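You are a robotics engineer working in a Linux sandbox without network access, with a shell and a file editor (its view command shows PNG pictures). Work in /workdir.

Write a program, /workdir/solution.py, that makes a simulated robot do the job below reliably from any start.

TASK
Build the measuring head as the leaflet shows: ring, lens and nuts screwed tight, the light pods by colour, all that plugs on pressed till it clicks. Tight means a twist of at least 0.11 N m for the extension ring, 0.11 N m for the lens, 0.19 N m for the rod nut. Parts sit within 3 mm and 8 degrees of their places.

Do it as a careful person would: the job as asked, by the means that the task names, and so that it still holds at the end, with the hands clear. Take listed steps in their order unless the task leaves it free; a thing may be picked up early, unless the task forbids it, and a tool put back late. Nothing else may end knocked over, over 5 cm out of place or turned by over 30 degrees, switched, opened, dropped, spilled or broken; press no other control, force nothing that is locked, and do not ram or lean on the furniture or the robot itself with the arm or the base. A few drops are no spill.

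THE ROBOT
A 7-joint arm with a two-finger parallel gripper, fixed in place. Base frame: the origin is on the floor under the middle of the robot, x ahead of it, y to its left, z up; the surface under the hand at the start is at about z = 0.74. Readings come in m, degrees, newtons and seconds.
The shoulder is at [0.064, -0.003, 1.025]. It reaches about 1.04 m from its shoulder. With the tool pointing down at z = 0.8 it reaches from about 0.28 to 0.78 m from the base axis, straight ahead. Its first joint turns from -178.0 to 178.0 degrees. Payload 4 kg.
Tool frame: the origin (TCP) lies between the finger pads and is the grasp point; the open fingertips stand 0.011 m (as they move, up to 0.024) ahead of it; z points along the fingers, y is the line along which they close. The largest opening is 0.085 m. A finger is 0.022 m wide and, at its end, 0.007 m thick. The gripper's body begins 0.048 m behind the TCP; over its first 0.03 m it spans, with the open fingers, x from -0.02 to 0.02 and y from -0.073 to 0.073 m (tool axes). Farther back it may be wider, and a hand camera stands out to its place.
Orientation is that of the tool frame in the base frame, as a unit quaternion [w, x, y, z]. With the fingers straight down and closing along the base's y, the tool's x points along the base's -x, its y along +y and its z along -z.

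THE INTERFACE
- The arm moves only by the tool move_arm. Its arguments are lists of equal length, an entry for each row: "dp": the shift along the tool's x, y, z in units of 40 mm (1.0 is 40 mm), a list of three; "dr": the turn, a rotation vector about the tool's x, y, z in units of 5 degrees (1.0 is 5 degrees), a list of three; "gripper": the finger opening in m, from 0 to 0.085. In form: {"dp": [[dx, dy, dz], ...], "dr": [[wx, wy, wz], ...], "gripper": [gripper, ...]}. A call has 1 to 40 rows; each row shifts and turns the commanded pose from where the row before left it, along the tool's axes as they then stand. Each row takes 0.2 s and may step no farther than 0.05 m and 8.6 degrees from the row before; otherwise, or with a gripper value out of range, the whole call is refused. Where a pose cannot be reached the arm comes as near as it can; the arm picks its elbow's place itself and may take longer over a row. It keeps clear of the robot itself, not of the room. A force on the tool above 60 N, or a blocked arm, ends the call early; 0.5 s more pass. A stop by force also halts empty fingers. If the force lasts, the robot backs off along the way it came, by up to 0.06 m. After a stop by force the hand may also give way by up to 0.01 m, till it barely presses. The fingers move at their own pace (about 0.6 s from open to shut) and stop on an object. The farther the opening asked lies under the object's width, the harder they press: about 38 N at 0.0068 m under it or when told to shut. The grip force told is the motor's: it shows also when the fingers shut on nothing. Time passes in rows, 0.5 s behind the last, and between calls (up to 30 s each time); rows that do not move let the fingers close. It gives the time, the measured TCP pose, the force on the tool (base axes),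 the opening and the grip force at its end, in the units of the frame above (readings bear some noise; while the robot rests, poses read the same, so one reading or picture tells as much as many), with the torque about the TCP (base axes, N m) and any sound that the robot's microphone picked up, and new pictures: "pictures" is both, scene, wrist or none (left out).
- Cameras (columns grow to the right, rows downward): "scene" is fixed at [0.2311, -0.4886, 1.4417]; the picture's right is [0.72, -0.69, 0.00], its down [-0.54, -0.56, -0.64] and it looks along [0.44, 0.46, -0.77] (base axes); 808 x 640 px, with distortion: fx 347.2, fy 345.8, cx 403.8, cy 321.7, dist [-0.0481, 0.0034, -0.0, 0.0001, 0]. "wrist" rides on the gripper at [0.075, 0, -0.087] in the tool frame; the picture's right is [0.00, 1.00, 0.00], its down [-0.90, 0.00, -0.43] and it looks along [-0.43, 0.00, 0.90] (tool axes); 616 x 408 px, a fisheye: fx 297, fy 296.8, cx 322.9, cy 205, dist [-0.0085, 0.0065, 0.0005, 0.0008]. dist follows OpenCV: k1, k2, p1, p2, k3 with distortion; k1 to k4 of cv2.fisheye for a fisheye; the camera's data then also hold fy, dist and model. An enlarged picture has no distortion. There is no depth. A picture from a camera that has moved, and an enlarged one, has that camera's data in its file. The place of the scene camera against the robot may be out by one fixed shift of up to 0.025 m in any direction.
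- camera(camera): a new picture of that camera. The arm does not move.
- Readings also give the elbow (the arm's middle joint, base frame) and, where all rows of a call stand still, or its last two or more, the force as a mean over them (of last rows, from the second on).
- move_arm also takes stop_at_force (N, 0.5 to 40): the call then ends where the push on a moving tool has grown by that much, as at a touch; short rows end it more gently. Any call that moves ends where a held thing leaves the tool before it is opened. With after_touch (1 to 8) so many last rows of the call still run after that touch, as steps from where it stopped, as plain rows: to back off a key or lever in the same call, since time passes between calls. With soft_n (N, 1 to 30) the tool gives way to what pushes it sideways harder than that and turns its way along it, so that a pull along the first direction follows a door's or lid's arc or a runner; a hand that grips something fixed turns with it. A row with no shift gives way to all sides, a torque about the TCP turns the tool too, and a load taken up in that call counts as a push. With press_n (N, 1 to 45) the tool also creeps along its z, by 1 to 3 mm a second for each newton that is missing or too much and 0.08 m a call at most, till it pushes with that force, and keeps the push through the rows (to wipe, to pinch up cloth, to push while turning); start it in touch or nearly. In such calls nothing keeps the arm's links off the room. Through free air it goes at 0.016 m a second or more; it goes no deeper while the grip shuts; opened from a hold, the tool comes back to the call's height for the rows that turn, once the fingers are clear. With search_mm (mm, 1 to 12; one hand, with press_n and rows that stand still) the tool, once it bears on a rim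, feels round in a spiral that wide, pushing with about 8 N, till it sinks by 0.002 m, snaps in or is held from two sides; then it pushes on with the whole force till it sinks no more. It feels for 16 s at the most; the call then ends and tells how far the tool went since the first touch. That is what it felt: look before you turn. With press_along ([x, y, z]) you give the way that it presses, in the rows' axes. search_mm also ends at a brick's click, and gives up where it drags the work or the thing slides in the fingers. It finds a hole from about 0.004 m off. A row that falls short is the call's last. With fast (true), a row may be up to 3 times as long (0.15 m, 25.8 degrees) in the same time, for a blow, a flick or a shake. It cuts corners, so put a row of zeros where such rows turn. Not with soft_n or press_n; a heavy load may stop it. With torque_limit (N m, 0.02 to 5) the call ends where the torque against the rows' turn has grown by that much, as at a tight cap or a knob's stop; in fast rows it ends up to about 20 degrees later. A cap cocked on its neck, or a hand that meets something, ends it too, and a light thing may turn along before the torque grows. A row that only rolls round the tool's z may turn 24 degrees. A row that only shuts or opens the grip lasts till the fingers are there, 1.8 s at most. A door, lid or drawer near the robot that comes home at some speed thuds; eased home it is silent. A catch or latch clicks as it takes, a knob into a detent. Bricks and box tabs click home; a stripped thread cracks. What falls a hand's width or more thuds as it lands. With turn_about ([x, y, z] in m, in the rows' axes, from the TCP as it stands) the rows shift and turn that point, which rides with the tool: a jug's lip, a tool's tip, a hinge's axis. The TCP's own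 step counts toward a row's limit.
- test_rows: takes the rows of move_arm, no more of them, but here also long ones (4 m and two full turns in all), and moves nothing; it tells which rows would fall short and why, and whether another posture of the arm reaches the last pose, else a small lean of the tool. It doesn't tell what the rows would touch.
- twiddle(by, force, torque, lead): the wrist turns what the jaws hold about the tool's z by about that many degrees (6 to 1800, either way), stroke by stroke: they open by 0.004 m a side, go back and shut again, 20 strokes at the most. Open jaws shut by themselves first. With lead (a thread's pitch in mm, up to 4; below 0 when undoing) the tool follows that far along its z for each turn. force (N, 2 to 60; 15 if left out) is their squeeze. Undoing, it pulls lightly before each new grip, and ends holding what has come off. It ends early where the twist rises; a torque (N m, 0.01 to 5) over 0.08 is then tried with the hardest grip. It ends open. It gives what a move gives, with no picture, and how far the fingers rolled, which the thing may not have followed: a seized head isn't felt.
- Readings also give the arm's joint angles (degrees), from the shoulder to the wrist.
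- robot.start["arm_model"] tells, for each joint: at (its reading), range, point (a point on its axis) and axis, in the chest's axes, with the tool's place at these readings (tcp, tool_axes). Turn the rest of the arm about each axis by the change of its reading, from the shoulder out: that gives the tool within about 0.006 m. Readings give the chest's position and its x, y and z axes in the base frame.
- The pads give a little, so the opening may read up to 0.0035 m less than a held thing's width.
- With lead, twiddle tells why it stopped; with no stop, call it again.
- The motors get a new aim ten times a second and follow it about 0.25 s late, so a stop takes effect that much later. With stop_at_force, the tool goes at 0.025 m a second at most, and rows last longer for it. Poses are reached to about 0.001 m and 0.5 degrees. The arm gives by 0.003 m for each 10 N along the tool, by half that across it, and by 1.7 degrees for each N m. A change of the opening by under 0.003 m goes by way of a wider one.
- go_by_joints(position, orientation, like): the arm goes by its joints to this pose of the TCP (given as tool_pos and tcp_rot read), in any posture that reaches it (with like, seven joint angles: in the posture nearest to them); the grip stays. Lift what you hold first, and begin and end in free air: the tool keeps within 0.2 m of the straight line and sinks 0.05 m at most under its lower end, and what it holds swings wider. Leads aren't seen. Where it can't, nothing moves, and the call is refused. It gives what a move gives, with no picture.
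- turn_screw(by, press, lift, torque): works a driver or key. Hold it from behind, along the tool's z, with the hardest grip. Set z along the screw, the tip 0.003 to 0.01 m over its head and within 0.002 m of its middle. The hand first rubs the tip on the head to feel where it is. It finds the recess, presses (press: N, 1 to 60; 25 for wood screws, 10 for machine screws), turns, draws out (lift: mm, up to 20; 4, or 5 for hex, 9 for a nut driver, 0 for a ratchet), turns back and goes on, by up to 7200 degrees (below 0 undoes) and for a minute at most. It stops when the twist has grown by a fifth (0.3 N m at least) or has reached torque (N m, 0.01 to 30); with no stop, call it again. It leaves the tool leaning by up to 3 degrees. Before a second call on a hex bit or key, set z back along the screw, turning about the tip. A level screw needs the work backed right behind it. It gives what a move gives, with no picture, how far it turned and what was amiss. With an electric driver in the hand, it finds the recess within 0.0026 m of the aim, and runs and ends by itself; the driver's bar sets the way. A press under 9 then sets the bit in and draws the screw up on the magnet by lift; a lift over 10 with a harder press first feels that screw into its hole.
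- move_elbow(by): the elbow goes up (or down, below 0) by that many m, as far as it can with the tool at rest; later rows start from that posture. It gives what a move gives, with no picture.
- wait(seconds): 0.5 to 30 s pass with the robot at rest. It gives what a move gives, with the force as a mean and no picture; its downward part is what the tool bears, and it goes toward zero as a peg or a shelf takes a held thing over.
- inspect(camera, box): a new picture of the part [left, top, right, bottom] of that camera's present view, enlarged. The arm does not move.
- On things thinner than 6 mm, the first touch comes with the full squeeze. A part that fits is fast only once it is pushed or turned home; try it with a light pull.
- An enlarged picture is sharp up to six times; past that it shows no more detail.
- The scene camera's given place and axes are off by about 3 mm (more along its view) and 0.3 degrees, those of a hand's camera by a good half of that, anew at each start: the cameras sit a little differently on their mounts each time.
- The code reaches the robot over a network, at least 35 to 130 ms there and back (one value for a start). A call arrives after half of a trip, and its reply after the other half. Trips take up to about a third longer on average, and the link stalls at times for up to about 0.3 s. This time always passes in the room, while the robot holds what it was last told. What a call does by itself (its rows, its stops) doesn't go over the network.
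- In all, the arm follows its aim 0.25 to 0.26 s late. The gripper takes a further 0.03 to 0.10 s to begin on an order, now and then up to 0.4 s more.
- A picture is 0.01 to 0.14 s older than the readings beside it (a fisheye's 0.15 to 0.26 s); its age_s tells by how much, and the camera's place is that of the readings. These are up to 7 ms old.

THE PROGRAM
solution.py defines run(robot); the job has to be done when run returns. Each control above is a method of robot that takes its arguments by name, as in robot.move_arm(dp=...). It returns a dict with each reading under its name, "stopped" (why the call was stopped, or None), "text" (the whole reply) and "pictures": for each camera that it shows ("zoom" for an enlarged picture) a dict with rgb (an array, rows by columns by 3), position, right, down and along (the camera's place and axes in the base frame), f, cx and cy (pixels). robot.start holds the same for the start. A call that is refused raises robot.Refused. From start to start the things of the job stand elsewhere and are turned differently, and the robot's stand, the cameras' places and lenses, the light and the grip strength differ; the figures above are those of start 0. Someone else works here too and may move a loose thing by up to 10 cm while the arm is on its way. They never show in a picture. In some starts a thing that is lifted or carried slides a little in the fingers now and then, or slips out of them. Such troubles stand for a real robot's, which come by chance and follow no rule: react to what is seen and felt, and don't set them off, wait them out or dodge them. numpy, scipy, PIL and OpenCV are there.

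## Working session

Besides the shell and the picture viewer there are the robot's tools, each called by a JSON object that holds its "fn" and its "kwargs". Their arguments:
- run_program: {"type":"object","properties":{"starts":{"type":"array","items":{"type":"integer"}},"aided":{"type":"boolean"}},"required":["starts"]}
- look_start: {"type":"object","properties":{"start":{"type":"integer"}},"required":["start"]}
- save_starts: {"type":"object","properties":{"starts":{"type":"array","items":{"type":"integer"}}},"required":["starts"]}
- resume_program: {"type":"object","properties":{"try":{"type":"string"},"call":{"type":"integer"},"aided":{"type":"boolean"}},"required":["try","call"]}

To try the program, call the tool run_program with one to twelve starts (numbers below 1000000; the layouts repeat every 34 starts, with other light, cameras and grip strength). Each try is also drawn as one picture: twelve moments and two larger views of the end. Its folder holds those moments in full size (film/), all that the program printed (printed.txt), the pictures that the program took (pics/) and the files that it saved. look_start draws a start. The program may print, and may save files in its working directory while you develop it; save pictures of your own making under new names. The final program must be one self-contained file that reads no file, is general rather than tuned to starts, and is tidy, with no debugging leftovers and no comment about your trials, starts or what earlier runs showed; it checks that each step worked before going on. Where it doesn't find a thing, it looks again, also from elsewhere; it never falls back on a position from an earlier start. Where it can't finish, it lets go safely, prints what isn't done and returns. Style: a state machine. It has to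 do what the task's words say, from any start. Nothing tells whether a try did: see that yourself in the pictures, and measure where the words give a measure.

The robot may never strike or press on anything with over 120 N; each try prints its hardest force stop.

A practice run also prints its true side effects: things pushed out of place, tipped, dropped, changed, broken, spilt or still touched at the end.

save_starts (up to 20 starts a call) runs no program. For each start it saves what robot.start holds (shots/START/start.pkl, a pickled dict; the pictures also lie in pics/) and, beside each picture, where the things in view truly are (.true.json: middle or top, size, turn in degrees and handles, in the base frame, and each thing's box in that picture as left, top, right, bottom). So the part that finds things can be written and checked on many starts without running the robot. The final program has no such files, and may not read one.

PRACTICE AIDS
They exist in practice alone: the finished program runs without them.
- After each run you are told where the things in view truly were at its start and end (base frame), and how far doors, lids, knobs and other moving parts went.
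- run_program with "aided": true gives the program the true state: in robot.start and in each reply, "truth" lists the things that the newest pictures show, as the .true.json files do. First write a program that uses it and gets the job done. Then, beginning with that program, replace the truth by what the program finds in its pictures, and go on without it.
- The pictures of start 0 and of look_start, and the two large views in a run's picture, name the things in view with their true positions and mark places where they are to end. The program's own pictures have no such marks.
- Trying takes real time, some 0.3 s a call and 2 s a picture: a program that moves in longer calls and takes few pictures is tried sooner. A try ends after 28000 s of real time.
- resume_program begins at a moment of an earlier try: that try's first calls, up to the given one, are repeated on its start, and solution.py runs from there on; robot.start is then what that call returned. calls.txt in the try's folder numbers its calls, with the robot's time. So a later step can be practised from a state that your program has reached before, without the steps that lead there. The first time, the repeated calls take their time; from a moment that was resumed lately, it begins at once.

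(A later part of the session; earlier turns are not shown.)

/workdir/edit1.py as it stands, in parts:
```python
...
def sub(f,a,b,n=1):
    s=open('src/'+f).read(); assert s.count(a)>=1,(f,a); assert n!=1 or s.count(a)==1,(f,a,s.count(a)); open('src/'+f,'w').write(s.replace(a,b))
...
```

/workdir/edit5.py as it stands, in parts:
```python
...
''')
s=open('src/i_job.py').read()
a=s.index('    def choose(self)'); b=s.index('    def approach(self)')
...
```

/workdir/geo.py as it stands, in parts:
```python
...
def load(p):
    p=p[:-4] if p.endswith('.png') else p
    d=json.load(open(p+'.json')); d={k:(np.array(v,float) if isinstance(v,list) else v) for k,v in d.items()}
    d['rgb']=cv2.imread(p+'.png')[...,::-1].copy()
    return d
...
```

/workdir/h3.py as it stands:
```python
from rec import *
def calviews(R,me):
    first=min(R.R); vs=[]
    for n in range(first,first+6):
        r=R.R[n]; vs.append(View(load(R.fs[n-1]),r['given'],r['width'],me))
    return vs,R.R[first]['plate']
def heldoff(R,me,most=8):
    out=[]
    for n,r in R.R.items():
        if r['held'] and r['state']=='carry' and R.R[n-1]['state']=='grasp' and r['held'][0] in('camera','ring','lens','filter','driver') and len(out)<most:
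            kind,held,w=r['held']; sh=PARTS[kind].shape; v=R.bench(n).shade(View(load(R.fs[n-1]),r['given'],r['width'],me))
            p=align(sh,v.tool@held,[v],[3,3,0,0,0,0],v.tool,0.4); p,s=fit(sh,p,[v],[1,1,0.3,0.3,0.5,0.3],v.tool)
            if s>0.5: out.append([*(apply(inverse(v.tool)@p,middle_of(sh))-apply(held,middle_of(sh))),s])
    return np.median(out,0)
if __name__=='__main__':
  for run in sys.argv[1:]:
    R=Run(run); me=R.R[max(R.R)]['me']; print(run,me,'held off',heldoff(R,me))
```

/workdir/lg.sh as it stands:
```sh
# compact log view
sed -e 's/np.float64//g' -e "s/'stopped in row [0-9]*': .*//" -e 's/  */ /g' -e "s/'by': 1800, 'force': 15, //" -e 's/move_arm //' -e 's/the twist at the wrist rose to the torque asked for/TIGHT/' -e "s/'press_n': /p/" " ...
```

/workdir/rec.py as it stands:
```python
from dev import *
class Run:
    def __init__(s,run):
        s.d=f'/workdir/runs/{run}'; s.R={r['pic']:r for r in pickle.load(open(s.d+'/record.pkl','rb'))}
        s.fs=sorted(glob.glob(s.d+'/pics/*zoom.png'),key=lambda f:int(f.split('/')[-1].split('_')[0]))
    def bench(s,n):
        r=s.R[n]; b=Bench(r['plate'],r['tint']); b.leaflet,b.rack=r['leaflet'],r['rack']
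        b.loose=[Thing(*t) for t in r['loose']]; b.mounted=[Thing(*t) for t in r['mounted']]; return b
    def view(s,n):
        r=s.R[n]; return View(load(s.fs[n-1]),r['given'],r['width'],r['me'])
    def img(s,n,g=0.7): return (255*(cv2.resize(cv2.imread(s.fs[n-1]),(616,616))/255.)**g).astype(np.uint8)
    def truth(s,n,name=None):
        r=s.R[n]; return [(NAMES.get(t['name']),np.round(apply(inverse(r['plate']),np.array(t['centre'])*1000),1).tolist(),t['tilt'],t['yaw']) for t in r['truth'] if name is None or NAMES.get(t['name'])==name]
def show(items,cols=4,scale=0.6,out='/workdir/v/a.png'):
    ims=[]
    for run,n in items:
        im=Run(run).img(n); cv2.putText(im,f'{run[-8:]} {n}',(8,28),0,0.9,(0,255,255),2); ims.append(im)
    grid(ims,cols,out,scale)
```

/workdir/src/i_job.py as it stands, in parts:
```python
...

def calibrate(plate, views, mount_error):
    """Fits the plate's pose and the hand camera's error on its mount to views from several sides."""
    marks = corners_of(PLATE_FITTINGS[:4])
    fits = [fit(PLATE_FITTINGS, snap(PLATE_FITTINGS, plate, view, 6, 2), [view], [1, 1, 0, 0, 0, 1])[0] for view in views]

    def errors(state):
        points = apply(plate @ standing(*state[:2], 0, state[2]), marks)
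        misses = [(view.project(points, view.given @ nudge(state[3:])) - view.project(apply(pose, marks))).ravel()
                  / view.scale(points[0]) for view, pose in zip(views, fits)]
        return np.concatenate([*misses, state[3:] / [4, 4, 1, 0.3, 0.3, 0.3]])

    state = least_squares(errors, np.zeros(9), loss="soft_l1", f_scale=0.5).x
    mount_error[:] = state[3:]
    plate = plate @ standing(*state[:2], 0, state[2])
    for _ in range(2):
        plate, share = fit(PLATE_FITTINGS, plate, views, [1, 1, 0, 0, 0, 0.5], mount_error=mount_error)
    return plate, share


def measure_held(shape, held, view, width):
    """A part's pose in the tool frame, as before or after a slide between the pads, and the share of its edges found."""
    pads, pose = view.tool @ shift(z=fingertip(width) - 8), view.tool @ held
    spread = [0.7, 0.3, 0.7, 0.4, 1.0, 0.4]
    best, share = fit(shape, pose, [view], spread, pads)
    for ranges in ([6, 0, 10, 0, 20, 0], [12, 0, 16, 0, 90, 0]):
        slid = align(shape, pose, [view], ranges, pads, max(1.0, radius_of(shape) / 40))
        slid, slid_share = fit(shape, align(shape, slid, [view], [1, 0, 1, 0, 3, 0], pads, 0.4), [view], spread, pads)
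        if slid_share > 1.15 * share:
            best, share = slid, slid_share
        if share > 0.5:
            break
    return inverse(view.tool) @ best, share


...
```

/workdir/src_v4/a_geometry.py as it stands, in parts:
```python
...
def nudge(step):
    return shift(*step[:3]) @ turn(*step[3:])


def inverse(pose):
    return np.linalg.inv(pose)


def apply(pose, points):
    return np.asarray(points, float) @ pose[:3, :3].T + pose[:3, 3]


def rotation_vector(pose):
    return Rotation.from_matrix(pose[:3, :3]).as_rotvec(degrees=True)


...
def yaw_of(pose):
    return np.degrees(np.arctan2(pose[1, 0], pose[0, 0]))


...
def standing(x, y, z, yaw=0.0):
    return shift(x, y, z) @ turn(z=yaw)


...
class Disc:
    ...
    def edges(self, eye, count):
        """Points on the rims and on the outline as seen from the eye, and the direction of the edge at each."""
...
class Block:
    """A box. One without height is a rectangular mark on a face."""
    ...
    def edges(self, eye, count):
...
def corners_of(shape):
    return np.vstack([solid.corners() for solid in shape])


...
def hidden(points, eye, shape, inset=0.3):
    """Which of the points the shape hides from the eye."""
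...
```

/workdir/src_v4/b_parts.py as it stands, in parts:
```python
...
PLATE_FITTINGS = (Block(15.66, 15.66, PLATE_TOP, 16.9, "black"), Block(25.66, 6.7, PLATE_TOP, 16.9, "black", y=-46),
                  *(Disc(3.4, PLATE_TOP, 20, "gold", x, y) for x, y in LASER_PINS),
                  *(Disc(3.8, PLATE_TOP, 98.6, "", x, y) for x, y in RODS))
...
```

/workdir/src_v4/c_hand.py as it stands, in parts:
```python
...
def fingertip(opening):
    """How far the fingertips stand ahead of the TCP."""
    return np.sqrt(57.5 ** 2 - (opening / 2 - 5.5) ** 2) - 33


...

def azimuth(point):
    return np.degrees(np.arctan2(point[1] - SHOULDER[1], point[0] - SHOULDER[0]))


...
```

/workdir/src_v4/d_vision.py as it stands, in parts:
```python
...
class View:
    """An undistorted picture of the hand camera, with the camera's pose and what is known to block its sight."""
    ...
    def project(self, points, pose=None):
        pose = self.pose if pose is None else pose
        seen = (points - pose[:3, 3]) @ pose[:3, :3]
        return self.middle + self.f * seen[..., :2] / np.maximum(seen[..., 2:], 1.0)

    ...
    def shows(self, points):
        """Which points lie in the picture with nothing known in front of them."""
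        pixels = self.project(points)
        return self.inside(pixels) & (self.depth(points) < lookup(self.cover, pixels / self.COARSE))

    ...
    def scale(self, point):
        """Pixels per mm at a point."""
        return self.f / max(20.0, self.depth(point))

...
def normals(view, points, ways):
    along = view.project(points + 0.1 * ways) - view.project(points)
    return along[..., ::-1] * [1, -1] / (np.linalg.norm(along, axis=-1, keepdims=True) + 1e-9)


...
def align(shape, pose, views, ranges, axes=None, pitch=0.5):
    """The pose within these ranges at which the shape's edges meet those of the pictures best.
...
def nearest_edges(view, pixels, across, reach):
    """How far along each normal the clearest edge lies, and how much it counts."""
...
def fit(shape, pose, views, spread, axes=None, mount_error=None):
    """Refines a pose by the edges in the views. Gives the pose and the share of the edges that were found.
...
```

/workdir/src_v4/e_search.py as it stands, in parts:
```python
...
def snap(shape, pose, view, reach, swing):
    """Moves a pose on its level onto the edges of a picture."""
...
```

View /workdir/v/a.png

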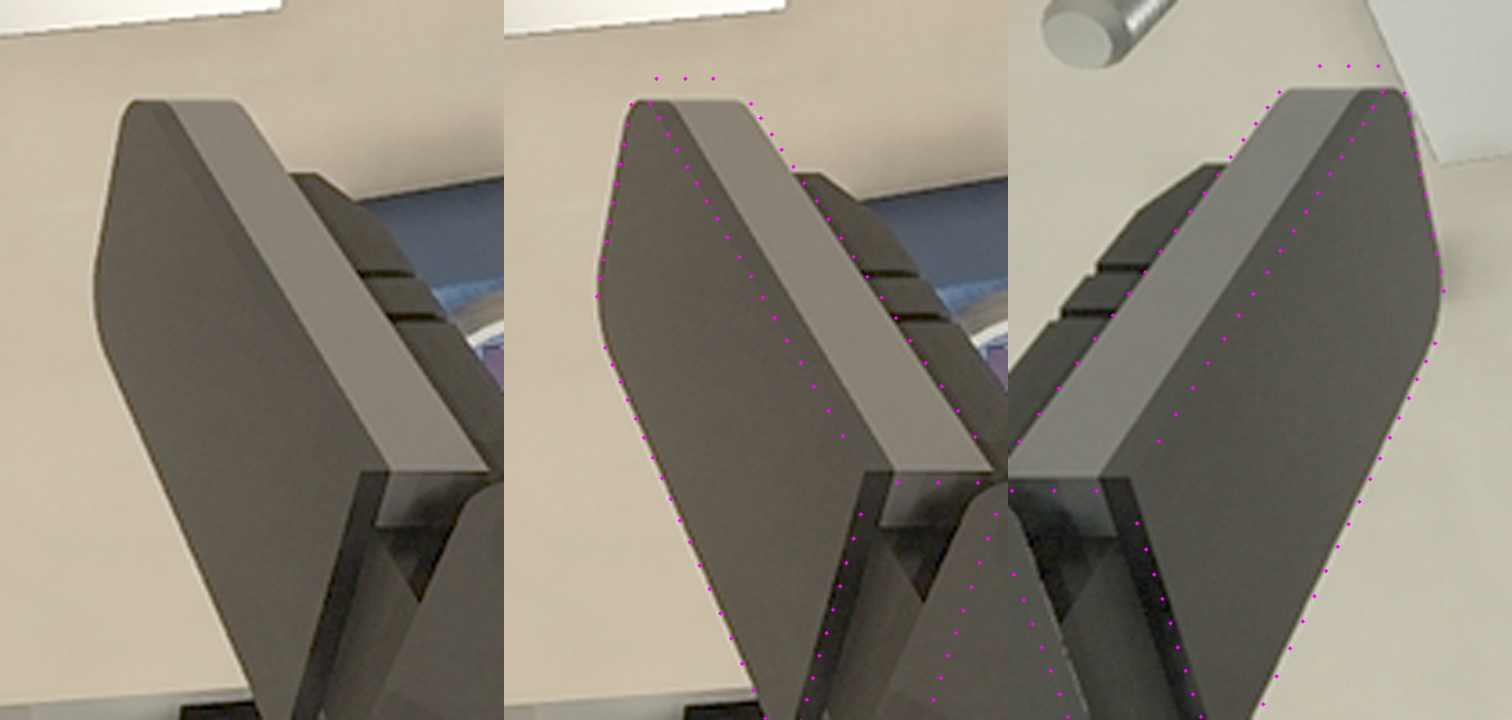

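```bash
cd /workdir; export OMP_NUM_THREADS=1; cat > h9.py <<'E'
from h3 import *
RUNS=[f.split('/')[-2] for f in sorted(glob.glob('/workdir/runs/02[67]*/record.pkl'))]
def pads(w,q):
    dy,t1,t2,dz,dz2,L,half=q; tip=fingertip(w)+dz; a=w/2+dy
    return tuple(b for s in(-1,1) for b in (Block(2*half,t1,tip-L,tip,y=s*(a+t1/2)),Block(2*half,t2,tip-L,tip-dz2,y=s*(a+t1+t2/2))))
def pv(run,n=15):
    R=Run(run); me=R.R[max(R.R)]['me']; r=R.R[n]; v=View(load(R.fs[n-1]),r['given'],r['width'],me); v.cover[:]=np.inf; return v,r['width']
if __name__=='__main__':
    V=[pv(r) for r in RUNS]; q=np.array([0,1.5,5.2,0,2.2,37,11.0])
    for it in range(5):
        A=[];B=[];W=[];offs=[]
        for v,w in V:
            sh=pads(w,q); p,s=fit(sh,align(sh,v.tool,[v],[2,2,2,0,0,0]),[v],[1,1,1,0,0,0]); offs.append([*(inverse(v.tool)@p)[:3,3],s])
            eye=apply(inverse(p),v.eye)
            def pts(q): return np.vstack([b.edges(eye,40)[0] for b in pads(w,q)])
            P=pts(q); ways=np.vstack([b.edges(eye,40)[1] for b in sh]); keep=~hidden(P,eye,sh)&v.shows(apply(p,P))
            px=v.project(apply(p,P[keep])); ac=normals(v,apply(p,P[keep]),ways[keep]@p[:3,:3].T); o,wt=nearest_edges(v,px,ac,2.5)
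            J=[]
            for k in range(7):
                e=1e-3; P2=pts(q+e*np.eye(7)[k])
                if P2.shape!=P.shape: e=-e; P2=pts(q+e*np.eye(7)[k])
                J.append(((v.project(apply(p,P2[keep]))-px)*ac).sum(1)/e)
            A.append(np.stack(J,1));B.append(o);W.append(wt/(1+(o/0.8)**2))
        A,B,W=map(np.concatenate,(A,B,W)); d=np.linalg.solve(A.T@(A*W[:,None])+np.eye(7),A.T@(W*B)); offs=np.array(offs)
        d[3]+=np.median(offs[:,2]); q=q+d; print(q,np.median(offs,0),offs.std(0))
    for r,o in zip(RUNS,offs): print(r,o)
E
python h9.py
```

```text
[ 0.02  1.54  5.07  0.15  2.99 37.21 10.95] [ 0.02  0.09 -0.11  0.81] [0.36 0.52 0.26 0.03]
[ 0.02  1.56  5.06  0.23  3.25 37.3  10.94] [ 0.02  0.09 -0.01  0.82] [0.36 0.52 0.26 0.03]
[ 0.02  1.56  5.07  0.24  3.33 37.32 10.93] [ 0.02  0.09 -0.01  0.82] [0.36 0.52 0.25 0.04]
[ 0.02  1.56  5.07  0.25  3.36 37.33 10.93] [ 0.01  0.09 -0.    0.81] [0.36 0.52 0.26 0.04]
[ 0.02  1.57  5.06  0.26  3.37 37.33 10.93] [0.01 0.09 0.01 0.81] [0.36 0.52 0.25 0.03]
026_start141 [-0.4   0.25  0.4   0.8 ]
026_start147 [ 0.19 -0.3   0.31  0.76]
026_start148 [ 0.01 -0.27 -0.03  0.84]
026_start151 [-0.16  0.24 -0.25  0.84]
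026_start154 [ 0.22 -0.44  0.01  0.75]
026_start156 [-0.33  0.32 -0.42  0.83]
026_start159 [0.02 0.17 0.06 0.83]
026_start161 [ 0.16 -0.04  0.22  0.81]
026_start162 [0.49 0.1  0.03 0.78]
026_start167 [-0.15  0.12  0.    0.83]
027_start156 [-0.34  0.53 -0.29  0.83]
027_start170 [-0.87  0.29 -0.15  0.8 ]
027_start172 [-0.1   0.05 -0.1   0.81]
027_start173 [ 0.26 -0.06  0.15  0.83]
027_start174 [-0.07 -0.3  -0.06  0.83]
027_start176 [ 0.09  0.1  -0.27  0.8 ]
027_start177 [ 0.21 -0.04  0.18  0.8 ]
027_start178 [-0.94  1.94 -0.65  0.71]
027_start179 [ 0.1  -0.82  0.11  0.8 ]
027_start203 [0.34 0.09 0.27 0.81]
```

```bash
cd /workdir; export OMP_NUM_THREADS=1; cat > e18.py <<'E'
from edit1 import sub
s=open('src/i_job.py').read()
a=s.index('def calibrate('); b=s.index('def measure_held(')
s=s[:a]+'''def calibrate(plate, views, pad_view, opening, mount_error):
    """Fits the hand camera's error on its mount, and the plate's pose, to views of the plate from several sides and
    to one of the open pads. Gives the pose and the share of the edges that were found."""
    pads, marks = pad_shape(opening), corners_of(PLATE_FITTINGS[:4])
    pad_view.cover[:] = np.inf

    def errors(state):
        points = [apply(plate @ standing(*state[:2], 0, state[2]), marks)] * len(views) + [apply(pad_view.tool, corners_of(pads))]
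        misses = [(view.project(spots, view.given @ nudge(state[3:])) - pixels).ravel() / view.scale(spots[0])
                  for view, spots, pixels in zip(views + [pad_view], points, seen)]
        return np.concatenate([*misses[:-1], 3 * misses[-1], state[3:] / [4, 4, 4, 0.3, 0.3, 0.3]])

    for reach in (6, 2):
        fits = [fit(PLATE_FITTINGS, snap(PLATE_FITTINGS, plate, view, reach, 2), [view], [1, 1, 1, 0, 0, 1]) for view in views]
        pose, share = fit(pads, align(pads, pad_view.tool, [pad_view], [reach] * 3 + [0] * 3), [pad_view], [1, 1, 1, 0.3, 0, 0.3])
        seen = [view.project(apply(at, marks)) for view, (at, _) in zip(views, fits)] + [pad_view.project(apply(pose, corners_of(pads)))]
        state = least_squares(errors, np.zeros(9), loss="soft_l1", f_scale=0.5).x
        plate, mount_error[:] = plate @ standing(*state[:2], 0, state[2]), state[3:]
        for view in views + [pad_view]:
            view.pose = view.given @ nudge(mount_error)
    plate, plate_share = fit(PLATE_FITTINGS, plate, views, [1, 1, 0, 0, 0, 0.5])
    return plate, min(share, plate_share)


'''+s[b:]
open('src/i_job.py','w').write(s)
sub('c_hand.py','''def azimuth(point):''','''def pad_shape(opening):
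    """The two pads as the hand camera sees them: each a facing on a backing, whose rounded end looks shorter."""
    tip = fingertip(opening) + 0.25
    return tuple(Block(21.9, far - near, tip - 37.3, tip - short, y=side * (opening + near + far) / 2)
                 for near, far, short in ((0, 1.6, 0), (1.6, 6.65, 3.4)) for side in (-1, 1))


def azimuth(point):''')
E
python e18.py; cat > h10.py <<'E'
from h3 import *
for run in [f.split('/')[-2] for f in sorted(glob.glob('/workdir/runs/02[67]*/record.pkl'))]:
    R=Run(run); me=np.zeros(6); vs,plate=calviews(R,me); r=R.R[15]; old=R.R[max(R.R)]; t=time.time()
    p,s=calibrate(plate,vs,View(load(R.fs[14]),r['given'],r['width'],me),r['width'],me); t=time.time()-t
    print(run,p[:2,3],'%.2f'%yaw_of(p),'old %.2f'%yaw_of(old['plate']),(p-old['plate'])[:2,3],'%.2f'%s,me,heldoff(R,me,4),'%.1f'%t)
E
timeout 550 python h10.py
```

```text
026_start141 [451.34 312.35] -45.03 old -45.15 [-0.01 -0.02] 0.81 [-1.8  -1.07 -3.51 -0.26  0.04 -0.09] [ 0.24  0.01 -0.05  0.81] 1.9
026_start147 [556.99 277.11] -44.96 old -44.96 [-0.02 -0.05] 0.77 [-0.94  0.58  3.71 -0.06 -0.11 -0.03] [-0.39  0.05 -0.02  0.71] 1.9
026_start148 [557.48 276.85] -44.93 old -44.83 [ 0.01 -0.02] 0.84 [ 1.47 -0.98  0.84 -0.17  0.05  0.14] [-0.02  0.05 -0.    0.84] 1.9
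026_start151 [521.99 383.17] -44.88 old -44.66 [0.03 0.03] 0.83 [ 0.26 -2.14 -0.45 -0.15 -0.23  0.13] [ 0.06  0.   -0.03  0.72] 1.4
026_start154 [ 490.16 -198.13] -90.03 old -90.17 [-0.03 -0.02] 0.75 [-0.63  0.64  3.73 -0.07 -0.01 -0.08] [-0.36  0.   -0.04  0.84] 1.6
026_start156 [557.33 277.06] -44.99 old -44.93 [0.04 0.05] 0.84 [ 0.52 -1.09 -1.41 -0.04  0.08  0.07] [0.7  0.01 0.08 0.78] 1.6
026_start159 [521.98 241.82] -45.02 old -45.03 [-0.  0.] 0.84 [ 1.46 -1.52 -0.28 -0.18  0.23  0.05] [ 0.02  0.05 -0.05  0.85] 1.6
026_start161 [521.96 383.28] -44.97 old -44.98 [-0.02 -0.03] 0.82 [ 0.69 -0.85  1.97 -0.03 -0.03 -0.01] [-0.2   0.04 -0.06  0.8 ] 1.6
026_start162 [486.31 347.86] -44.94 old -45.17 [-0.03 -0.01] 0.78 [-1.2  -0.81  0.87  0.12  0.05 -0.14] [-0.59  0.04  0.03  0.74] 1.4
026_start167 [ 489.48 -198.43] -89.93 old -89.95 [ 0.02 -0.01] 0.83 [ 1.66 -1.4  -0.    0.    0.17  0.05] [ 0.03  0.01 -0.02  0.81] 1.6
027_start156 [557.35 277.13] -45.02 old -44.93 [0.04 0.04] 0.82 [ 0.65 -1.05 -1.41 -0.02  0.03  0.1 ] [0.59 0.03 0.09 0.88] 1.4
027_start170 [490.35 -48.38] -90.17 old -90.08 [0.06 0.  ] 0.80 [-1.1   1.35  0.03 -0.28  0.06  0.12] [0.59 0.03 0.02 0.84] 2.2
027_start172 [ 489.76 -198.37] -89.99 old -89.99 [ 0.02 -0.01] 0.81 [ 0.77 -2.64  0.4   0.14  0.05 -0.02] [0.05 0.07 0.08 0.75] 2.3
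027_start173 [539.68 -98.3 ] -89.96 old -89.97 [-0.03  0.  ] 0.83 [1.56 0.77 4.08 0.14 0.08 0.02] [-0.31  0.06 -0.08  0.84] 2.6
027_start174 [ 489.94 -147.93] -90.01 old -90.11 [ 0.01 -0.03] 0.84 [-0.05 -1.9   2.56 -0.05 -0.21 -0.12] [ 0.2   0.06 -0.01  0.82] 2.5
027_start176 [486.43 348.13] -45.05 old -45.11 [0.01 0.03] 0.80 [-2.09 -0.18  0.13 -0.09 -0.13 -0.16] [-0.06  0.02  0.1   0.81] 1.7
027_start177 [450.98 312.57] -45.01 old -45.03 [-0.02 -0.03] 0.81 [ 0.64 -0.34 -1.88  0.12 -0.01 -0.07] [-0.32  0.05  0.02  0.84] 1.9
027_start178 [486.39 277.18] -44.93 old -44.72 [0.07 0.11] 0.64 [-0.91 -0.38 -0.78 -0.13  0.08  0.12] [ 1.13  0.09 -0.02  0.76] 1.7
027_start179 [557.15 277.52] -44.96 old -44.94 [-0.01 -0.06] 0.80 [-0.2  -0.26  1.8   0.14 -0.08  0.05] [-0.06 -0.03 -0.02  0.71] 1.7
027_start203 [521.56 241.96] -44.99 old -45.14 [-0.05 -0.02] 0.81 [ 1.27 -1.54 -0.74  0.05  0.13 -0.1 ] [-0.58  0.05  0.03  0.85] 1.7
```

```bash
cd /workdir; export OMP_NUM_THREADS=1; cat > h11.py <<'E'
from h3 import *
for run in '027_start178 027_start179 027_start170 027_start156 026_start154 027_start177'.split():
    R=Run(run); me=np.zeros(6); vs,plate=calviews(R,me); r=R.R[15]
    p,s=calibrate(plate,vs,View(load(R.fs[14]),r['given'],r['width'],me),r['width'],me); print(run,round(s,2))
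    for v in vs:
        q=p
        for k in range(2): q,s=fit(PLATE_FITTINGS,q,[v],[3,3,3,1,1,1])
        print('    ',(q-p)[:3,3],rotation_vector(q@inverse(p)),round(s,2))
E
timeout 550 python h11.py
```

```text
027_start178 0.64
     [ 0.16 -0.15  0.14] [-0.04 -0.05 -0.06] 0.84
     [ 0.31 -0.08  0.23] [-0.03  0.07 -0.07] 0.92
     [-0.71  1.   -0.99] [-0.08  0.19  0.05] 0.87
     [-0.08  0.55 -0.51] [-0.16  0.04  0.06] 0.87
     [-0.15 -0.06 -0.19] [-0.05  0.09  0.06] 0.88
     [-0.23 -0.06 -0.08] [-0.1  -0.11  0.06] 0.85
027_start179 0.8
     [-0.17  0.    0.08] [ 0.05  0.03 -0.06] 0.85
     [-0.08  0.09  0.  ] [ 0.04  0.21 -0.08] 0.92
     [ 0.15 -0.16  0.07] [ 0.1   0.15 -0.05] 0.86
     [ 0.1  -0.24 -0.07] [ 0.11  0.   -0.  ] 0.85
     [0.09 0.2  0.66] [ 0.19 -0.06  0.04] 0.89
     [0.08 0.07 0.45] [-0.02 -0.19  0.04] 0.83
027_start170 0.8
     [-0.15 -0.    0.06] [-0.02 -0.01 -0.  ] 0.84
     [ 0.05 -0.07  0.26] [ 0.08  0.05 -0.05] 0.85
     [0.25 0.07 0.02] [-0.01  0.21  0.02] 0.86
     [ 0.1   0.01 -0.13] [ 0.09  0.05 -0.03] 0.82
     [-0.03  0.03  0.22] [ 0.13 -0.04  0.01] 0.86
     [-0.03  0.05  0.4 ] [-0.17 -0.01  0.09] 0.85
027_start156 0.82
     [-0.13 -0.09  0.85] [-0.03 -0.04 -0.04] 0.85
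     [0.22 0.09 0.37] [ 0.01  0.1  -0.05] 0.91
     [ 0.02  0.12 -0.23] [-0.   -0.02 -0.04] 0.87
     [ 0.01  0.14 -0.32] [-0.08 -0.12  0.05] 0.85
     [-0.03 -0.12 -0.16] [-0.1  -0.06 -0.01] 0.88
     [-0.1  -0.1   0.01] [-0.09 -0.19 -0.  ] 0.83
026_start154 0.75
     [-0.03  0.05  0.03] [ 0.17  0.07 -0.15] 0.86
     [0.08 0.09 0.08] [ 0.25  0.13 -0.07] 0.82
     [-0.14 -0.03 -0.1 ] [-0.11  0.04  0.04] 0.87
     [-0.04 -0.03  0.08] [-0.3  -0.08  0.18] 0.81
     [ 0.1  -0.1   0.29] [ 0.05 -0.04  0.06] 0.92
     [0.11 0.03 0.33] [-0.33  0.05  0.09] 0.83
027_start177 0.81
     [-0.08  0.02  0.08] [ 0.08  0.11 -0.04] 0.86
     [0.02 0.16 0.09] [ 0.11  0.31 -0.05] 0.85
     [-0.14  0.08  0.13] [0.08 0.12 0.03] 0.88
     [ 0.01 -0.03  0.18] [ 0.14  0.12 -0.04] 0.84
     [0.08 0.02 0.15] [ 0.09 -0.01  0.01] 0.89
     [0.08 0.02 0.3 ] [-0.   -0.14  0.04] 0.83
```

```bash
cd /workdir; sh lg.sh runs/027_start177/log.txt 260 | sed -n 6,62p
```

```text
 43 c28 pic18 new [('tube', [-281.0, 72.0, 10.0], 0, 0.7), ('tube', [-325.0, 86.0, 10.0], 0, 0.67), ('bridge', [356.0, 98.0, 0.0], 0, 0.66), ('camera', [143.0, -131.0, 0.0], 0, 0.68), ('lens', [-477.0, -20.0, 0.0], 0, 0.63), ('filter', [-32.0, -122.0, 0.0], 0,
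 59 c30 GRASP camera mount r417 az17 z769 roll34 tilt0 e1
 62 c32 measure_resting pic20 camera moved [ 0.03 -0.27] share 0.68 TRUE-EST [-0.7 -0.3 0. ] tilt 0 yaw -129.0
 70 c38 measure_held pic21 change [-0.33 0.03 0.26] turn [ 0.12 -0.59 -0. ] share 0.86 TRUE-EST [-0.3 -0.5 0.4] tilt 0 yaw -135.0
 70 c39 INSERT camera roll7 tilt0 j[35, 38, -6, 91, 5, 51, 3] e1
 79 c47 measure_held pic23 change [-0.1 0. 0.2] turn [ 0.02 0.11 -0. ] share 0.87 TRUE-EST [ 0.3 -0.4 0.6] tilt 1 yaw -135.0
 81 c48 {p5.256} off [0. 0. 0.6] F [-0.16, -0.13, 0.62] w 35.9 21.7 
 82 c49 {p9.197999999999999} off [-0.1 -0.3 -0.5] F [-1.57, -1.49, 7.27] w 35.9 21.8 {'heard': 'snap'}
 86 c53 measure_seated pic24 off [-0.14 -0.11 -0.31] share 0.73 TRUE-EST [0. 0.4 0. ] tilt 0 yaw -135.0
 90 c55 GRASP ring mount r461 az78 z770 roll-3 tilt0 e1
 94 c57 measure_resting pic26 ring moved [ 0.4 -0.46] share 0.77 TRUE-EST [-0.2 -0.3 0. ] tilt 0 yaw 57.0
 102 c63 measure_held pic27 change [0.33 0.02 0.03] turn [ 0.04 0.51 -0. ] share 0.82 TRUE-EST [-0.3 -0.5 -0.3] tilt 0 yaw 28.0
 102 c64 INSERT ring roll7 tilt0 j[35, 37, -6, 91, 4, 52, 3] e1
 111 c72 measure_held pic29 change [ 0.13 -0.02 -0.11] turn [ 0.05 0.28 -0. ] share 0.80 TRUE-EST [-0.1 -0.3 0.3] tilt 0 yaw 28.0
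 113 c73 {p5.0} off [0.4 0.1 3. ] F [0.12, -0.7, 3.76] w 31.0 21.7 
 177 c74 twiddle {'torque': 0.2, 'lead': 1.0} off [-0.3 -0.2 1.6] F [-0.19, 0.03, -0.24] w 47.8 0.1 {'fingers rolled': 930.0, 'strokes': 6}
 203 c75 twiddle {'torque': 0.2, 'lead': 1.0} off [ 0.6 -0.1 1.6] F [-0.17, -0.17, -0.34] w 47.8 0.0 {'stopped': 'TIGHT', 'fingers rolled': 143.0, 'strokes': 3}
 204 c77 measure_seated pic30 off [ 0.16 -0.01 -0.29] share 0.81 TRUE-EST [0. 0.4 0. ] tilt 0 yaw 28.0
 212 c79 GRASP lens mount r638 az86 z775 roll4 tilt0 e1
 215 c81 measure_resting pic32 lens moved [-0.04 -0.65] share 0.81 TRUE-EST [-0.4 0.4 -0.5] tilt 0 yaw -37.0
 226 c87 measure_held pic33 change [-0.01 0.01 0.21] turn [ 0.01 -0.18 -0. ] share 0.84 TRUE-EST [-0.2 -0.2 0.2] tilt 0 yaw -82.0
 226 c88 INSERT lens roll7 tilt0 j[33, 38, -8, 91, 6, 52, 1] e1
 231 c94 measure_held pic35 change [-0.03 -0.04 0.06] turn [0.1 0.02 0. ] share 0.82 TRUE-EST [-0.1 -0. 0.6] tilt 0 yaw -82.0
 234 c95 {p5.0} off [0.2 0.2 2.5] F [-1.07, -1.28, 3.13] w 31.6 22.0 
 299 c96 twiddle {'torque': 0.2, 'lead': 1.0} off [0.9 0.2 1.1] F [-0.17, 0.1, -0.91] w 47.6 0.0 {'fingers rolled': 930.0, 'strokes': 6}
 325 c97 twiddle {'torque': 0.2, 'lead': 1.0} off [-0.1 0.3 0.9] F [0.07, 0.28, 0.29] w 46.7 0.1 {'stopped': 'TIGHT', 'fingers rolled': 143.0, 'strokes': 3}
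 327 c99 measure_seated pic36 off [-0.06 0.16 0.04] share 0.85 TRUE-EST [0. 0.4 0.5] tilt 0 yaw -81.0
 331 c101 GRASP filter mount r377 az42 z766 roll3 tilt0 e1
 335 c103 measure_resting pic38 filter moved [ 0.66 -0.67] share 0.84 TRUE-EST [-0.6 -0.6 -0.5] tilt 0 yaw -168.0
 343 c110 measure_held pic39 change [-0.19 -0. -0.59] turn [0.07 0.13 0. ] share 0.90 TRUE-EST [-0.2 -0.6 0. ] tilt 1 yaw -168.0
 343 c111 INSERT filter roll6 tilt0 j[34, 36, -7, 90, 4, 55, 3] e1
 346 c114 measure_held pic41 change [ 0.13 0.02 -0.22] turn [0.04 0.18 0. ] share 0.90 TRUE-EST [-0. -0.6 -0.2] tilt 0 yaw -168.0
 348 c115 {p5.135999999999999} off [0.5 0.2 1. ] F [-0.07, -0.2, 1.41] w 32.0 21.8 {'heard': 'snap'}
 352 c119 measure_seated pic42 off [-0.29 0.17 -0.06] share 0.90 TRUE-EST [0. 0.4 0.5] tilt 0 yaw -168.0
 356 c121 GRASP driver stand r769 az64 z767 roll3 tilt15 e1
 360 c123 measure_resting pic44 driver moved [-0.09 -0.17] share 0.76 TRUE-EST [0.2 0. 0. ] tilt 0 yaw 157.0
 368 c128 measure_held pic45 change [ 0.48 -0.03 0.02] turn [ 0.09 -0.08 -0.11] share 0.77 TRUE-EST [-0.8 -0.5 -0.7] tilt 0 yaw 140.0
 368 c129 SET_DOWN driver roll-25 tilt15 j[81, 30, 1, 110, 14, 27, -42] e1
 374 c131 {p4.0} off [ 0.1 -0.4 0.2] F [0.04, -0.94, 2.67] w 44.1 22.0 
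 380 c137 GRASP driver mount r484 az75 z765 roll-25 tilt0 e2
 383 c139 measure_resting pic49 driver moved [0.63 0.02] share 0.63 TRUE-EST [-0.6 0. 0. ] tilt 0 yaw 140.0
 393 c146 measure_held pic50 change [-0.26 -0.07 -0.54] turn [-0.05 0.26 0.07] share 0.65 TRUE-EST [-0. -0.4 -0.3] tilt 1 yaw 135.0
 393 c147 INSERT driver roll7 tilt0 j[34, 31, -6, 100, 5, 49, 2] e2
 401 c152 {p5.184000000000001} off [0.4 0.2 0.3] F [0.12, -0.03, 1.3] w 44.0 21.1 {'heard': 'snap'}
 405 c156 measure_seated pic53 off [-0.38 -0.12 0.45] share 0.70 TRUE-EST [ 0.5 -0.1 0. ] tilt 0 yaw 135.0
 408 c158 GRASP laser mount r494 az64 z782 roll-4 tilt0 e1
 411 c160 measure_resting pic55 laser moved [ 0.19 -0.3 ] share 0.74 TRUE-EST [ 0.2 -0.1 0.2] tilt 0 yaw 163.0
 418 c165 measure_held pic56 change [-0.18 -0.03 0.34] turn [ 0.14 0.52 -0. ] share 0.96 TRUE-EST [-0.2 -0.1 0.3] tilt 0 yaw 148.0
 418 c166 INSERT laser roll0 tilt0 j[39, 32, -8, 100, 6, 48, -5] e1
 423 c170 measure_held pic58 change [-0.14 0.01 0.21] turn [0.01 0.18 0. ] share 0.92 TRUE-EST [0.4 0.7 0.5] tilt 1 yaw 148.0
 425 c171 {p5.208} off [-0.1 -0.3 0.7] F [0.16, -0.09, -0.29] w 13.6 21.5 
 427 c172 {p9.113999999999999} off [-0.3 -0.3 -0.4] F [-1.42, -1.6, 7.28] w 13.6 21.6 {'heard': 'snap'}
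 431 c176 measure_seated pic59 off [-0.07 0.16 0.27] share 0.81 TRUE-EST [0.3 0.1 0.2] tilt 0 yaw 148.0
 435 c178 GRASP laser stand r743 az73 z785 roll2 tilt10 e1
 438 c180 measure_resting pic61 laser moved [ 0.43 -0.1 ] share 0.81 TRUE-EST [-0.2 -0.4 0.2] tilt 0 yaw 112.0
 446 c185 measure_held pic62 change [-0.06 -0.07 -0.02] turn [ 0.43 -0.12 0.08] share 0.87 TRUE-EST [ 0.4 -0.7 0.3] tilt 0 yaw 117.0
 446 c186 SET_DOWN laser roll10 tilt10 j[57, 31, -17, 105, 12, 35, 0] e1
```

```bash
cd /workdir; sh lg.sh runs/027_start177/log.txt 330 | sed -n '63,200p' | grep -v -E "measure_resting|measure_held" | cut -c1-330
```

```text
 452 c188 {p4.0} off [-2.5 0.2 -0.1] F [-0.01, -0.51, 2.08] w 14.1 21.8 
 458 c194 GRASP laser mount r482 az70 z782 roll5 tilt0 e2
 469 c202 INSERT laser roll13 tilt0 j[27, 33, -7, 98, 5, 49, 9] e2
 476 c207 {p5.256} off [0.2 0.2 0.8] F [-0.09, -0.34, -0.26] w 14.0 21.7 
 478 c208 {p9.197999999999999} off [-0.2 -0.1 -0.3] F [-2.08, -1.89, 7.62] w 14.0 21.7 {'heard': 'snap'}
 482 c212 measure_seated pic70 off [-0.08 -0.03 0.16] share 0.79 TRUE-EST [-0.2 -0.3 0.2] tilt 0 yaw 87.0
 485 c214 GRASP tube mount r615 az67 z823 roll-7 tilt0 e1
 497 c224 INSERT tube roll-3 tilt0 j[43, 33, -8, 83, 5, 65, -6] e1
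 511 c234 {p4.0} off [-0.1 -0.6 -0. ] F [0.99, 2.18, 2.0] w 16.0 22.0 
 515 c238 measure_seated pic76 off [-0.13 0.29 -0.27] share 0.71 TRUE-EST [ 0.3 -0.3 0. ] tilt 0 yaw -76.0
 518 c240 GRASP tube mount r644 az70 z823 roll5 tilt0 e1
 529 c248 INSERT tube roll-0 tilt0 j[27, 34, -5, 80, 3, 66, -2] e1
 540 c256 {p4.0} off [-0.3 0.3 0.1] F [2.32, -0.46, 2.23] w 15.8 21.8 
 544 c260 measure_seated pic82 off [-0.18 -0.47 0.33] share 0.69 TRUE-EST [-0.6 -0.2 0. ] tilt 0 yaw -106.0
 549 c262 GRASP bridge mount r726 az10 z763 roll-61 tilt10 e1
 565 c271 INSERT bridge roll96 tilt10 j[12, 41, -35, 87, 14, 60, 87] e1
 570 c275 {p4.0} off [-0.2 0.9 -0.4] F [-0.58, -0.78, 0.49] w 58.0 21.4 
 574 c279 measure_seated pic88 off [-0.59 -0.36 -0.83] share 0.83 TRUE-EST [0. 0.4 0. ] tilt 1 yaw -45.0
 579 c281 GRASP nut mount r566 az17 z768 roll-2 tilt0 e1
 591 c291 INSERT nut roll-3 tilt0 j[43, 35, -8, 88, 5, 57, -7] e1
 596 c295 {p5.0} off [-0.1 -0.2 7.3] F [-0.95, -1.12, 3.85] w 25.3 22.1 
 658 c296 twiddle {'torque': 0.28, 'lead': 1.15} off [ 0.2 -0.2 5.2] F [0.14, 0.02, -0.82] w 38.5 0.0 {'fingers rolled': 920.0, 'strokes': 6}
 729 c297 twiddle {'torque': 0.28, 'lead': 1.15} off [0.7 0.2 2.5] F [-0.01, 0.08, 0.11] w 38.5 0.0 {'fingers rolled': 900.0, 'strokes': 6}
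 787 c298 twiddle {'torque': 0.28, 'lead': 1.15} off [-0.2 -0.1 2. ] F [-0.13, 0.04, -0.2] w 38.0 0.0 {'stopped': 'TIGHT', 'fingers rolled': 360.0, 'strokes': 6}
 789 c300 measure_seated pic94 off [ 0.17 0.29 -0.46] share 0.88 TRUE-EST [ 0.3 -0.3 -0.2] tilt 0 yaw -81.0
 792 c302 GRASP nut mount r464 az9 z768 roll6 tilt0 e1
 808 c316 INSERT nut roll1 tilt0 j[26, 37, -6, 84, 4, 59, -2] e1
 814 c321 {p5.0} off [-0.5 -0.2 7.1] F [-0.96, -0.67, 3.79] w 25.5 21.8 
 877 c322 twiddle {'torque': 0.28, 'lead': 1.15} off [-0.4 -0.1 5.3] F [-0.14, 0.02, -0.37] w 38.4 0.1 {'fingers rolled': 920.0, 'strokes': 6}
 948 c323 twiddle {'torque': 0.28, 'lead': 1.15} off [ 0.4 -0.1 3.9] F [-0.1, -0.11, 0.04] w 38.4 0.0 {'fingers rolled': 900.0, 'strokes': 6}
 1009 c324 twiddle {'torque': 0.28, 'lead': 1.15} off [-53.2 56.2 -3.8] F [-0.4, -0.6, 4.3] w 5.9 0.0 {'stopped': 'the force on the tool passed its limit at 60 N (the readings are from after the stop); the commanded pose is now the measured one', 'heard': 'pop', 'fingers rolled': 420.0, 'strokes': 6}
 1011 c326 measure_seated pic100 off [ 0. -0. -1.5] share 0.00 TRUE-EST [ 0.4 -0.2 -0.2] tilt 0 yaw 19.0
 1011 c326 SEARCH nut e1
 1017 c328 truth pic101 nut [([-82.0, 8.0, 99.0], 0), ([82.0, 8.0, 99.0], 0)]
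 1017 c328 EXAMINE nut e1
 1026 c334 identify pic104 nut lead [ 74. 10. 104.] [([82.0, 8.0, 99.0], 0, 'TRUE-EST [ 0.4 -0.1 -0.2] tilt 0 yaw 19.0')]
 1037 c336 GRASP nut mount r524 az30 z860 roll0 tilt0 e2
 1043 c340 DRAW_OFF e2
 1045 c341 {p3.5} F [0.58, 0.18, -3.0] w 25.6 21.5 
 1120 c342 twiddle {'by': -1800, 'force': 15, 'torque': 0.44, 'lead': -1.15} F [0.0, -0.15, 0.17] w 38.1 0.0 {'fingers rolled': -920.0, 'strokes': 6}
 1124 c344 {p3.5} F [0.61, 0.55, -3.19] w 25.4 22.0 
 1192 c345 twiddle {'by': -1800, 'force': 15, 'torque': 0.44, 'lead': -1.15} F [-0.25, 0.18, 0.12] w 38.5 0.0 {'fingers rolled': -720.0, 'strokes': 5}
 1195 c347 {p3.5} F [0.47, 0.57, -3.24] w 25.2 21.8 
 1245 c348 twiddle {'by': -1800, 'force': 15, 'torque': 0.44, 'lead': -1.15} F [0.6, -0.6, -0.8] w 25.2 22.0 {'stopped': 'it has come off its thread and is still held', 'fingers rolled': -540.0, 'strokes': 4}
 1248 c350 {p3.5} F [-0.16, 0.05, -0.08] w 25.2 21.6 
 1255 c354 INSERT nut roll1 tilt0 j[26, 37, -6, 83, 4, 60, -3] e2
 1260 c358 {p5.0} off [ 0.2 -0.2 7.7] F [-0.92, -0.77, 4.1] w 25.2 21.7 
 1322 c359 twiddle {'torque': 0.28, 'lead': 1.15} off [ 0.1 -0.2 5.7] F [-0.1, 0.11, -0.41] w 38.5 0.0 {'fingers rolled': 920.0, 'strokes': 6}
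 1393 c360 twiddle {'torque': 0.28, 'lead': 1.15} off [-0.1 -0.2 3.1] F [0.07, 0.04, 0.11] w 38.5 0.0 {'fingers rolled': 900.0, 'strokes': 6}
 1460 c361 twiddle {'torque': 0.28, 'lead': 1.15} off [-0.5 -0.1 3.4] F [0.06, 0.1, -0.1] w 38.5 0.1 {'fingers rolled': 596.0, 'strokes': 6}
 1482 c362 twiddle {'torque': 0.23, 'lead': 1.15} off [-0.2 -0.4 3. ] F [0.08, 0.16, 0.11] w 38.9 0.1 {'stopped': 'TIGHT', 'fingers rolled': 58.0, 'strokes': 4}
 1484 c364 measure_seated pic110 off [-0.15 0.1 0.09] share 0.79 TRUE-EST [ 0.4 -0.2 -0.2] tilt 0 yaw 171.0
 1484 c364 READ_RINGS e0
 1492 c366 pod_steps pic111 [('white pod', array([-33., 17.])), ('blue pod', array([33., 17.])), ('green pod', array([ 33., -17.])), ('red pod', array([-33., -17.]))]
 1496 c368 GRASP white pod mount r529 az9 z767 roll6 tilt0 e1
 1508 c376 INSERT white pod roll-28 tilt0 j[39, 36, -5, 86, 3, 58, -30] e1
 1515 c382 {p5.352} off [ 0.3 -0.3 -0.2] F [0.48, 0.07, 1.1] w 17.6 21.5 {'heard': 'snap'}
 1518 c386 measure_seated pic117 off [-0.1 -0. -0.87] share 0.85 TRUE-EST [ 0.4 -0.3 0.2] tilt 0 yaw -57.0
 1522 c388 GRASP blue pod mount r480 az2 z767 roll-2 tilt0 e1
 1533 c396 INSERT blue pod roll-6 tilt0 j[30, 38, -8, 84, 6, 59, -10] e1
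 1542 c405 {p5.28} off [0.3 0.2 0.8] F [0.53, -0.01, 0.61] w 18.0 21.8 
 1544 c406 {p9.239999999999998} off [ 0.7 -0.2 -0.3] F [0.08, -1.05, 7.39] w 18.0 21.2 {'heard': 'snap'}
 1548 c410 measure_seated pic123 off [-0.21 0.65 -0.88] share 0.87 TRUE-EST [ 0.9 -0.4 0.2] tilt 0 yaw 37.0
 1550 c412 GRASP green pod mount r477 az16 z767 roll-1 tilt0 e1
 1560 c420 INSERT green pod roll-5 tilt0 j[29, 34, -9, 91, 6, 56, -10] e1
 1569 c428 {p5.304} off [ 0.7 -0.3 -0.3] F [0.33, 0.23, 0.93] w 17.3 21.9 {'heard': 'snap'}
 1572 c432 measure_seated pic129 off [-0.08 0.25 -0.94] share 0.88 TRUE-EST [ 1. -0.5 0.2] tilt 0 yaw 132.0
 1576 c434 GRASP red pod mount r374 az7 z767 roll-7 tilt0 e1
 1589 c445 INSERT red pod roll2 tilt0 j[33, 33, -13, 93, 8, 55, -5] e1
 1595 c450 {p5.208} off [0.1 0.2 1.7] F [0.53, -0.87, 1.21] w 18.1 21.3 
 1596 c451 {p9.113999999999999} off [ 0.4 -0.1 -0.5] F [0.64, -2.83, 7.46] w 18.1 22.2 {'heard': 'snap'}
 1600 c455 measure_seated pic135 off [-0.01 0.42 -0.78] share 0.82 TRUE-EST [ 0.5 -0.4 0.2] tilt 0 yaw 39.0
 1600 c455 FINISH e0
 1602 c456 END real 2287 s cpu 58 pics 135
```

```bash
cd /workdir; ls runs/027_start177/film; sed -n '320,327p' runs/027_start177/calls.txt; grep -E "c32[1-6] " runs/027_start177/log.txt | cut -c1-420; python - <<'E'
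from rec import *
show([('027_start177',n) for n in (97,98,99,100,102,103)],3,0.8)
R=Run('027_start177')
for n in (99,100,101,110,135): print(n,[t for t in R.truth(n) if t[0] in('camera','filter','bridge','nut','lens','ring')])
E
```

```text
00_0s.png
01_35s.png
02_70s.png
03_99s.png
04_203s.png
05_325s.png
06_405s.png
07_500s.png
08_658s.png
09_1009s.png
10_1322s.png
11_1602s.png
320 812.2 s inspect
321 814.5 s move_arm
322 876.9 s twiddle
323 947.8 s twiddle
324 1009.2 s twiddle
325 1010.8 s move_arm
326 1010.8 s inspect
327 1016.9 s move_arm
  814 c321      move_arm {'press_n': 5.0} off [-0.5 -0.2  7.1] F [-0.96, -0.67, 3.79] w 25.5 21.8 
  877 c322      twiddle {'by': 1800, 'force': 15, 'torque': 0.28, 'lead': 1.15} off [-0.4 -0.1  5.3] F [-0.14, 0.02, -0.37] w 38.4 0.1 {'fingers rolled': 920.0, 'strokes': 6}
  948 c323      twiddle {'by': 1800, 'force': 15, 'torque': 0.28, 'lead': 1.15} off [ 0.4 -0.1  3.9] F [-0.1, -0.11, 0.04] w 38.4 0.0 {'fingers rolled': 900.0, 'strokes': 6}
 1009 c324      twiddle {'by': 1800, 'force': 15, 'torque': 0.28, 'lead': 1.15} off [-53.2  56.2  -3.8] F [-0.4, -0.6, 4.3] w 5.9 0.0 {'stopped': 'the force on the tool passed its limit at 60 N (the readings are from after the stop); the commanded pose is now the measured one', 'heard': 'pop', 'fingers rolled': 420.0, 'strokes': 6}
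 1011 c326      measure_seated pic100 off [ 0.  -0.  -1.5] share 0.00 TRUE-EST [ 0.4 -0.2 -0.2] tilt 0 yaw 19.0
 1011 c326  SEARCH nut e1
99 [('bridge', [-0.3, 0.3, 90.0], 0, -45.0), ('camera', [-0.3, 0.3, 27.0], 0, -135.0), ('ring', [-0.3, 0.3, 46.0], 0, 28.0), ('lens', [-0.3, 0.3, 69.0], 0, -81.0), ('filter', [-0.3, 0.3, 87.0], 0, -168.0), ('nut', [-81.6, 8.0, 99.0], 0, -81.0), ('nut', [82.4, 8.1, 110.0], 0, 23.0)]
100 [('bridge', [-1.0, -0.4, 90.0], 0, -45.0), ('camera', [-0.3, 0.3, 28.0], 0, -135.0), ('ring', [-0.3, 0.3, 47.0], 0, 28.0), ('lens', [-0.3, 0.3, 70.0], 0, -80.0), ('filter', [-0.3, 0.3, 88.0], 0, -168.0), ('nut', [-81.6, 8.0, 99.0], 0, -81.0), ('nut', [82.4, 8.1, 99.0], 0, 19.0)]
101 [('bridge', [-1.0, -0.4, 90.0], 0, -45.0), ('camera', [-0.3, 0.3, 28.0], 0, -135.0), ('ring', [-0.3, 0.3, 47.0], 0, 28.0), ('lens', [-0.3, 0.3, 70.0], 0, -80.0), ('filter', [-0.3, 0.3, 88.0], 0, -168.0), ('nut', [-81.6, 8.0, 99.0], 0, -81.0), ('nut', [82.4, 8.1, 99.0], 0, 19.0)]
110 [('bridge', [-1.0, -0.4, 90.0], 0, -45.0), ('camera', [-0.3, 0.3, 28.0], 0, -135.0), ('ring', [-0.3, 0.3, 47.0], 0, 28.0), ('lens', [-0.3, 0.3, 70.0], 0, -80.0), ('filter', [-0.3, 0.3, 88.0], 0, -168.0), ('nut', [-81.6, 8.0, 99.0], 0, -81.0), ('nut', [82.4, 8.1, 99.0], 0, 171.0)]
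135 [('bridge', [-1.0, -0.4, 90.0], 0, -45.0), ('camera', [-0.3, 0.3, 28.0], 0, -135.0), ('ring', [-0.3, 0.3, 47.0], 0, 28.0), ('lens', [-0.3, 0.3, 70.0], 0, -80.0), ('filter', [-0.3, 0.3, 88.0], 0, -168.0), ('nut', [-81.6, 8.0, 99.0], 0, -81.0), ('nut', [82.4, 8.1, 99.0], 0, 171.0)]
```

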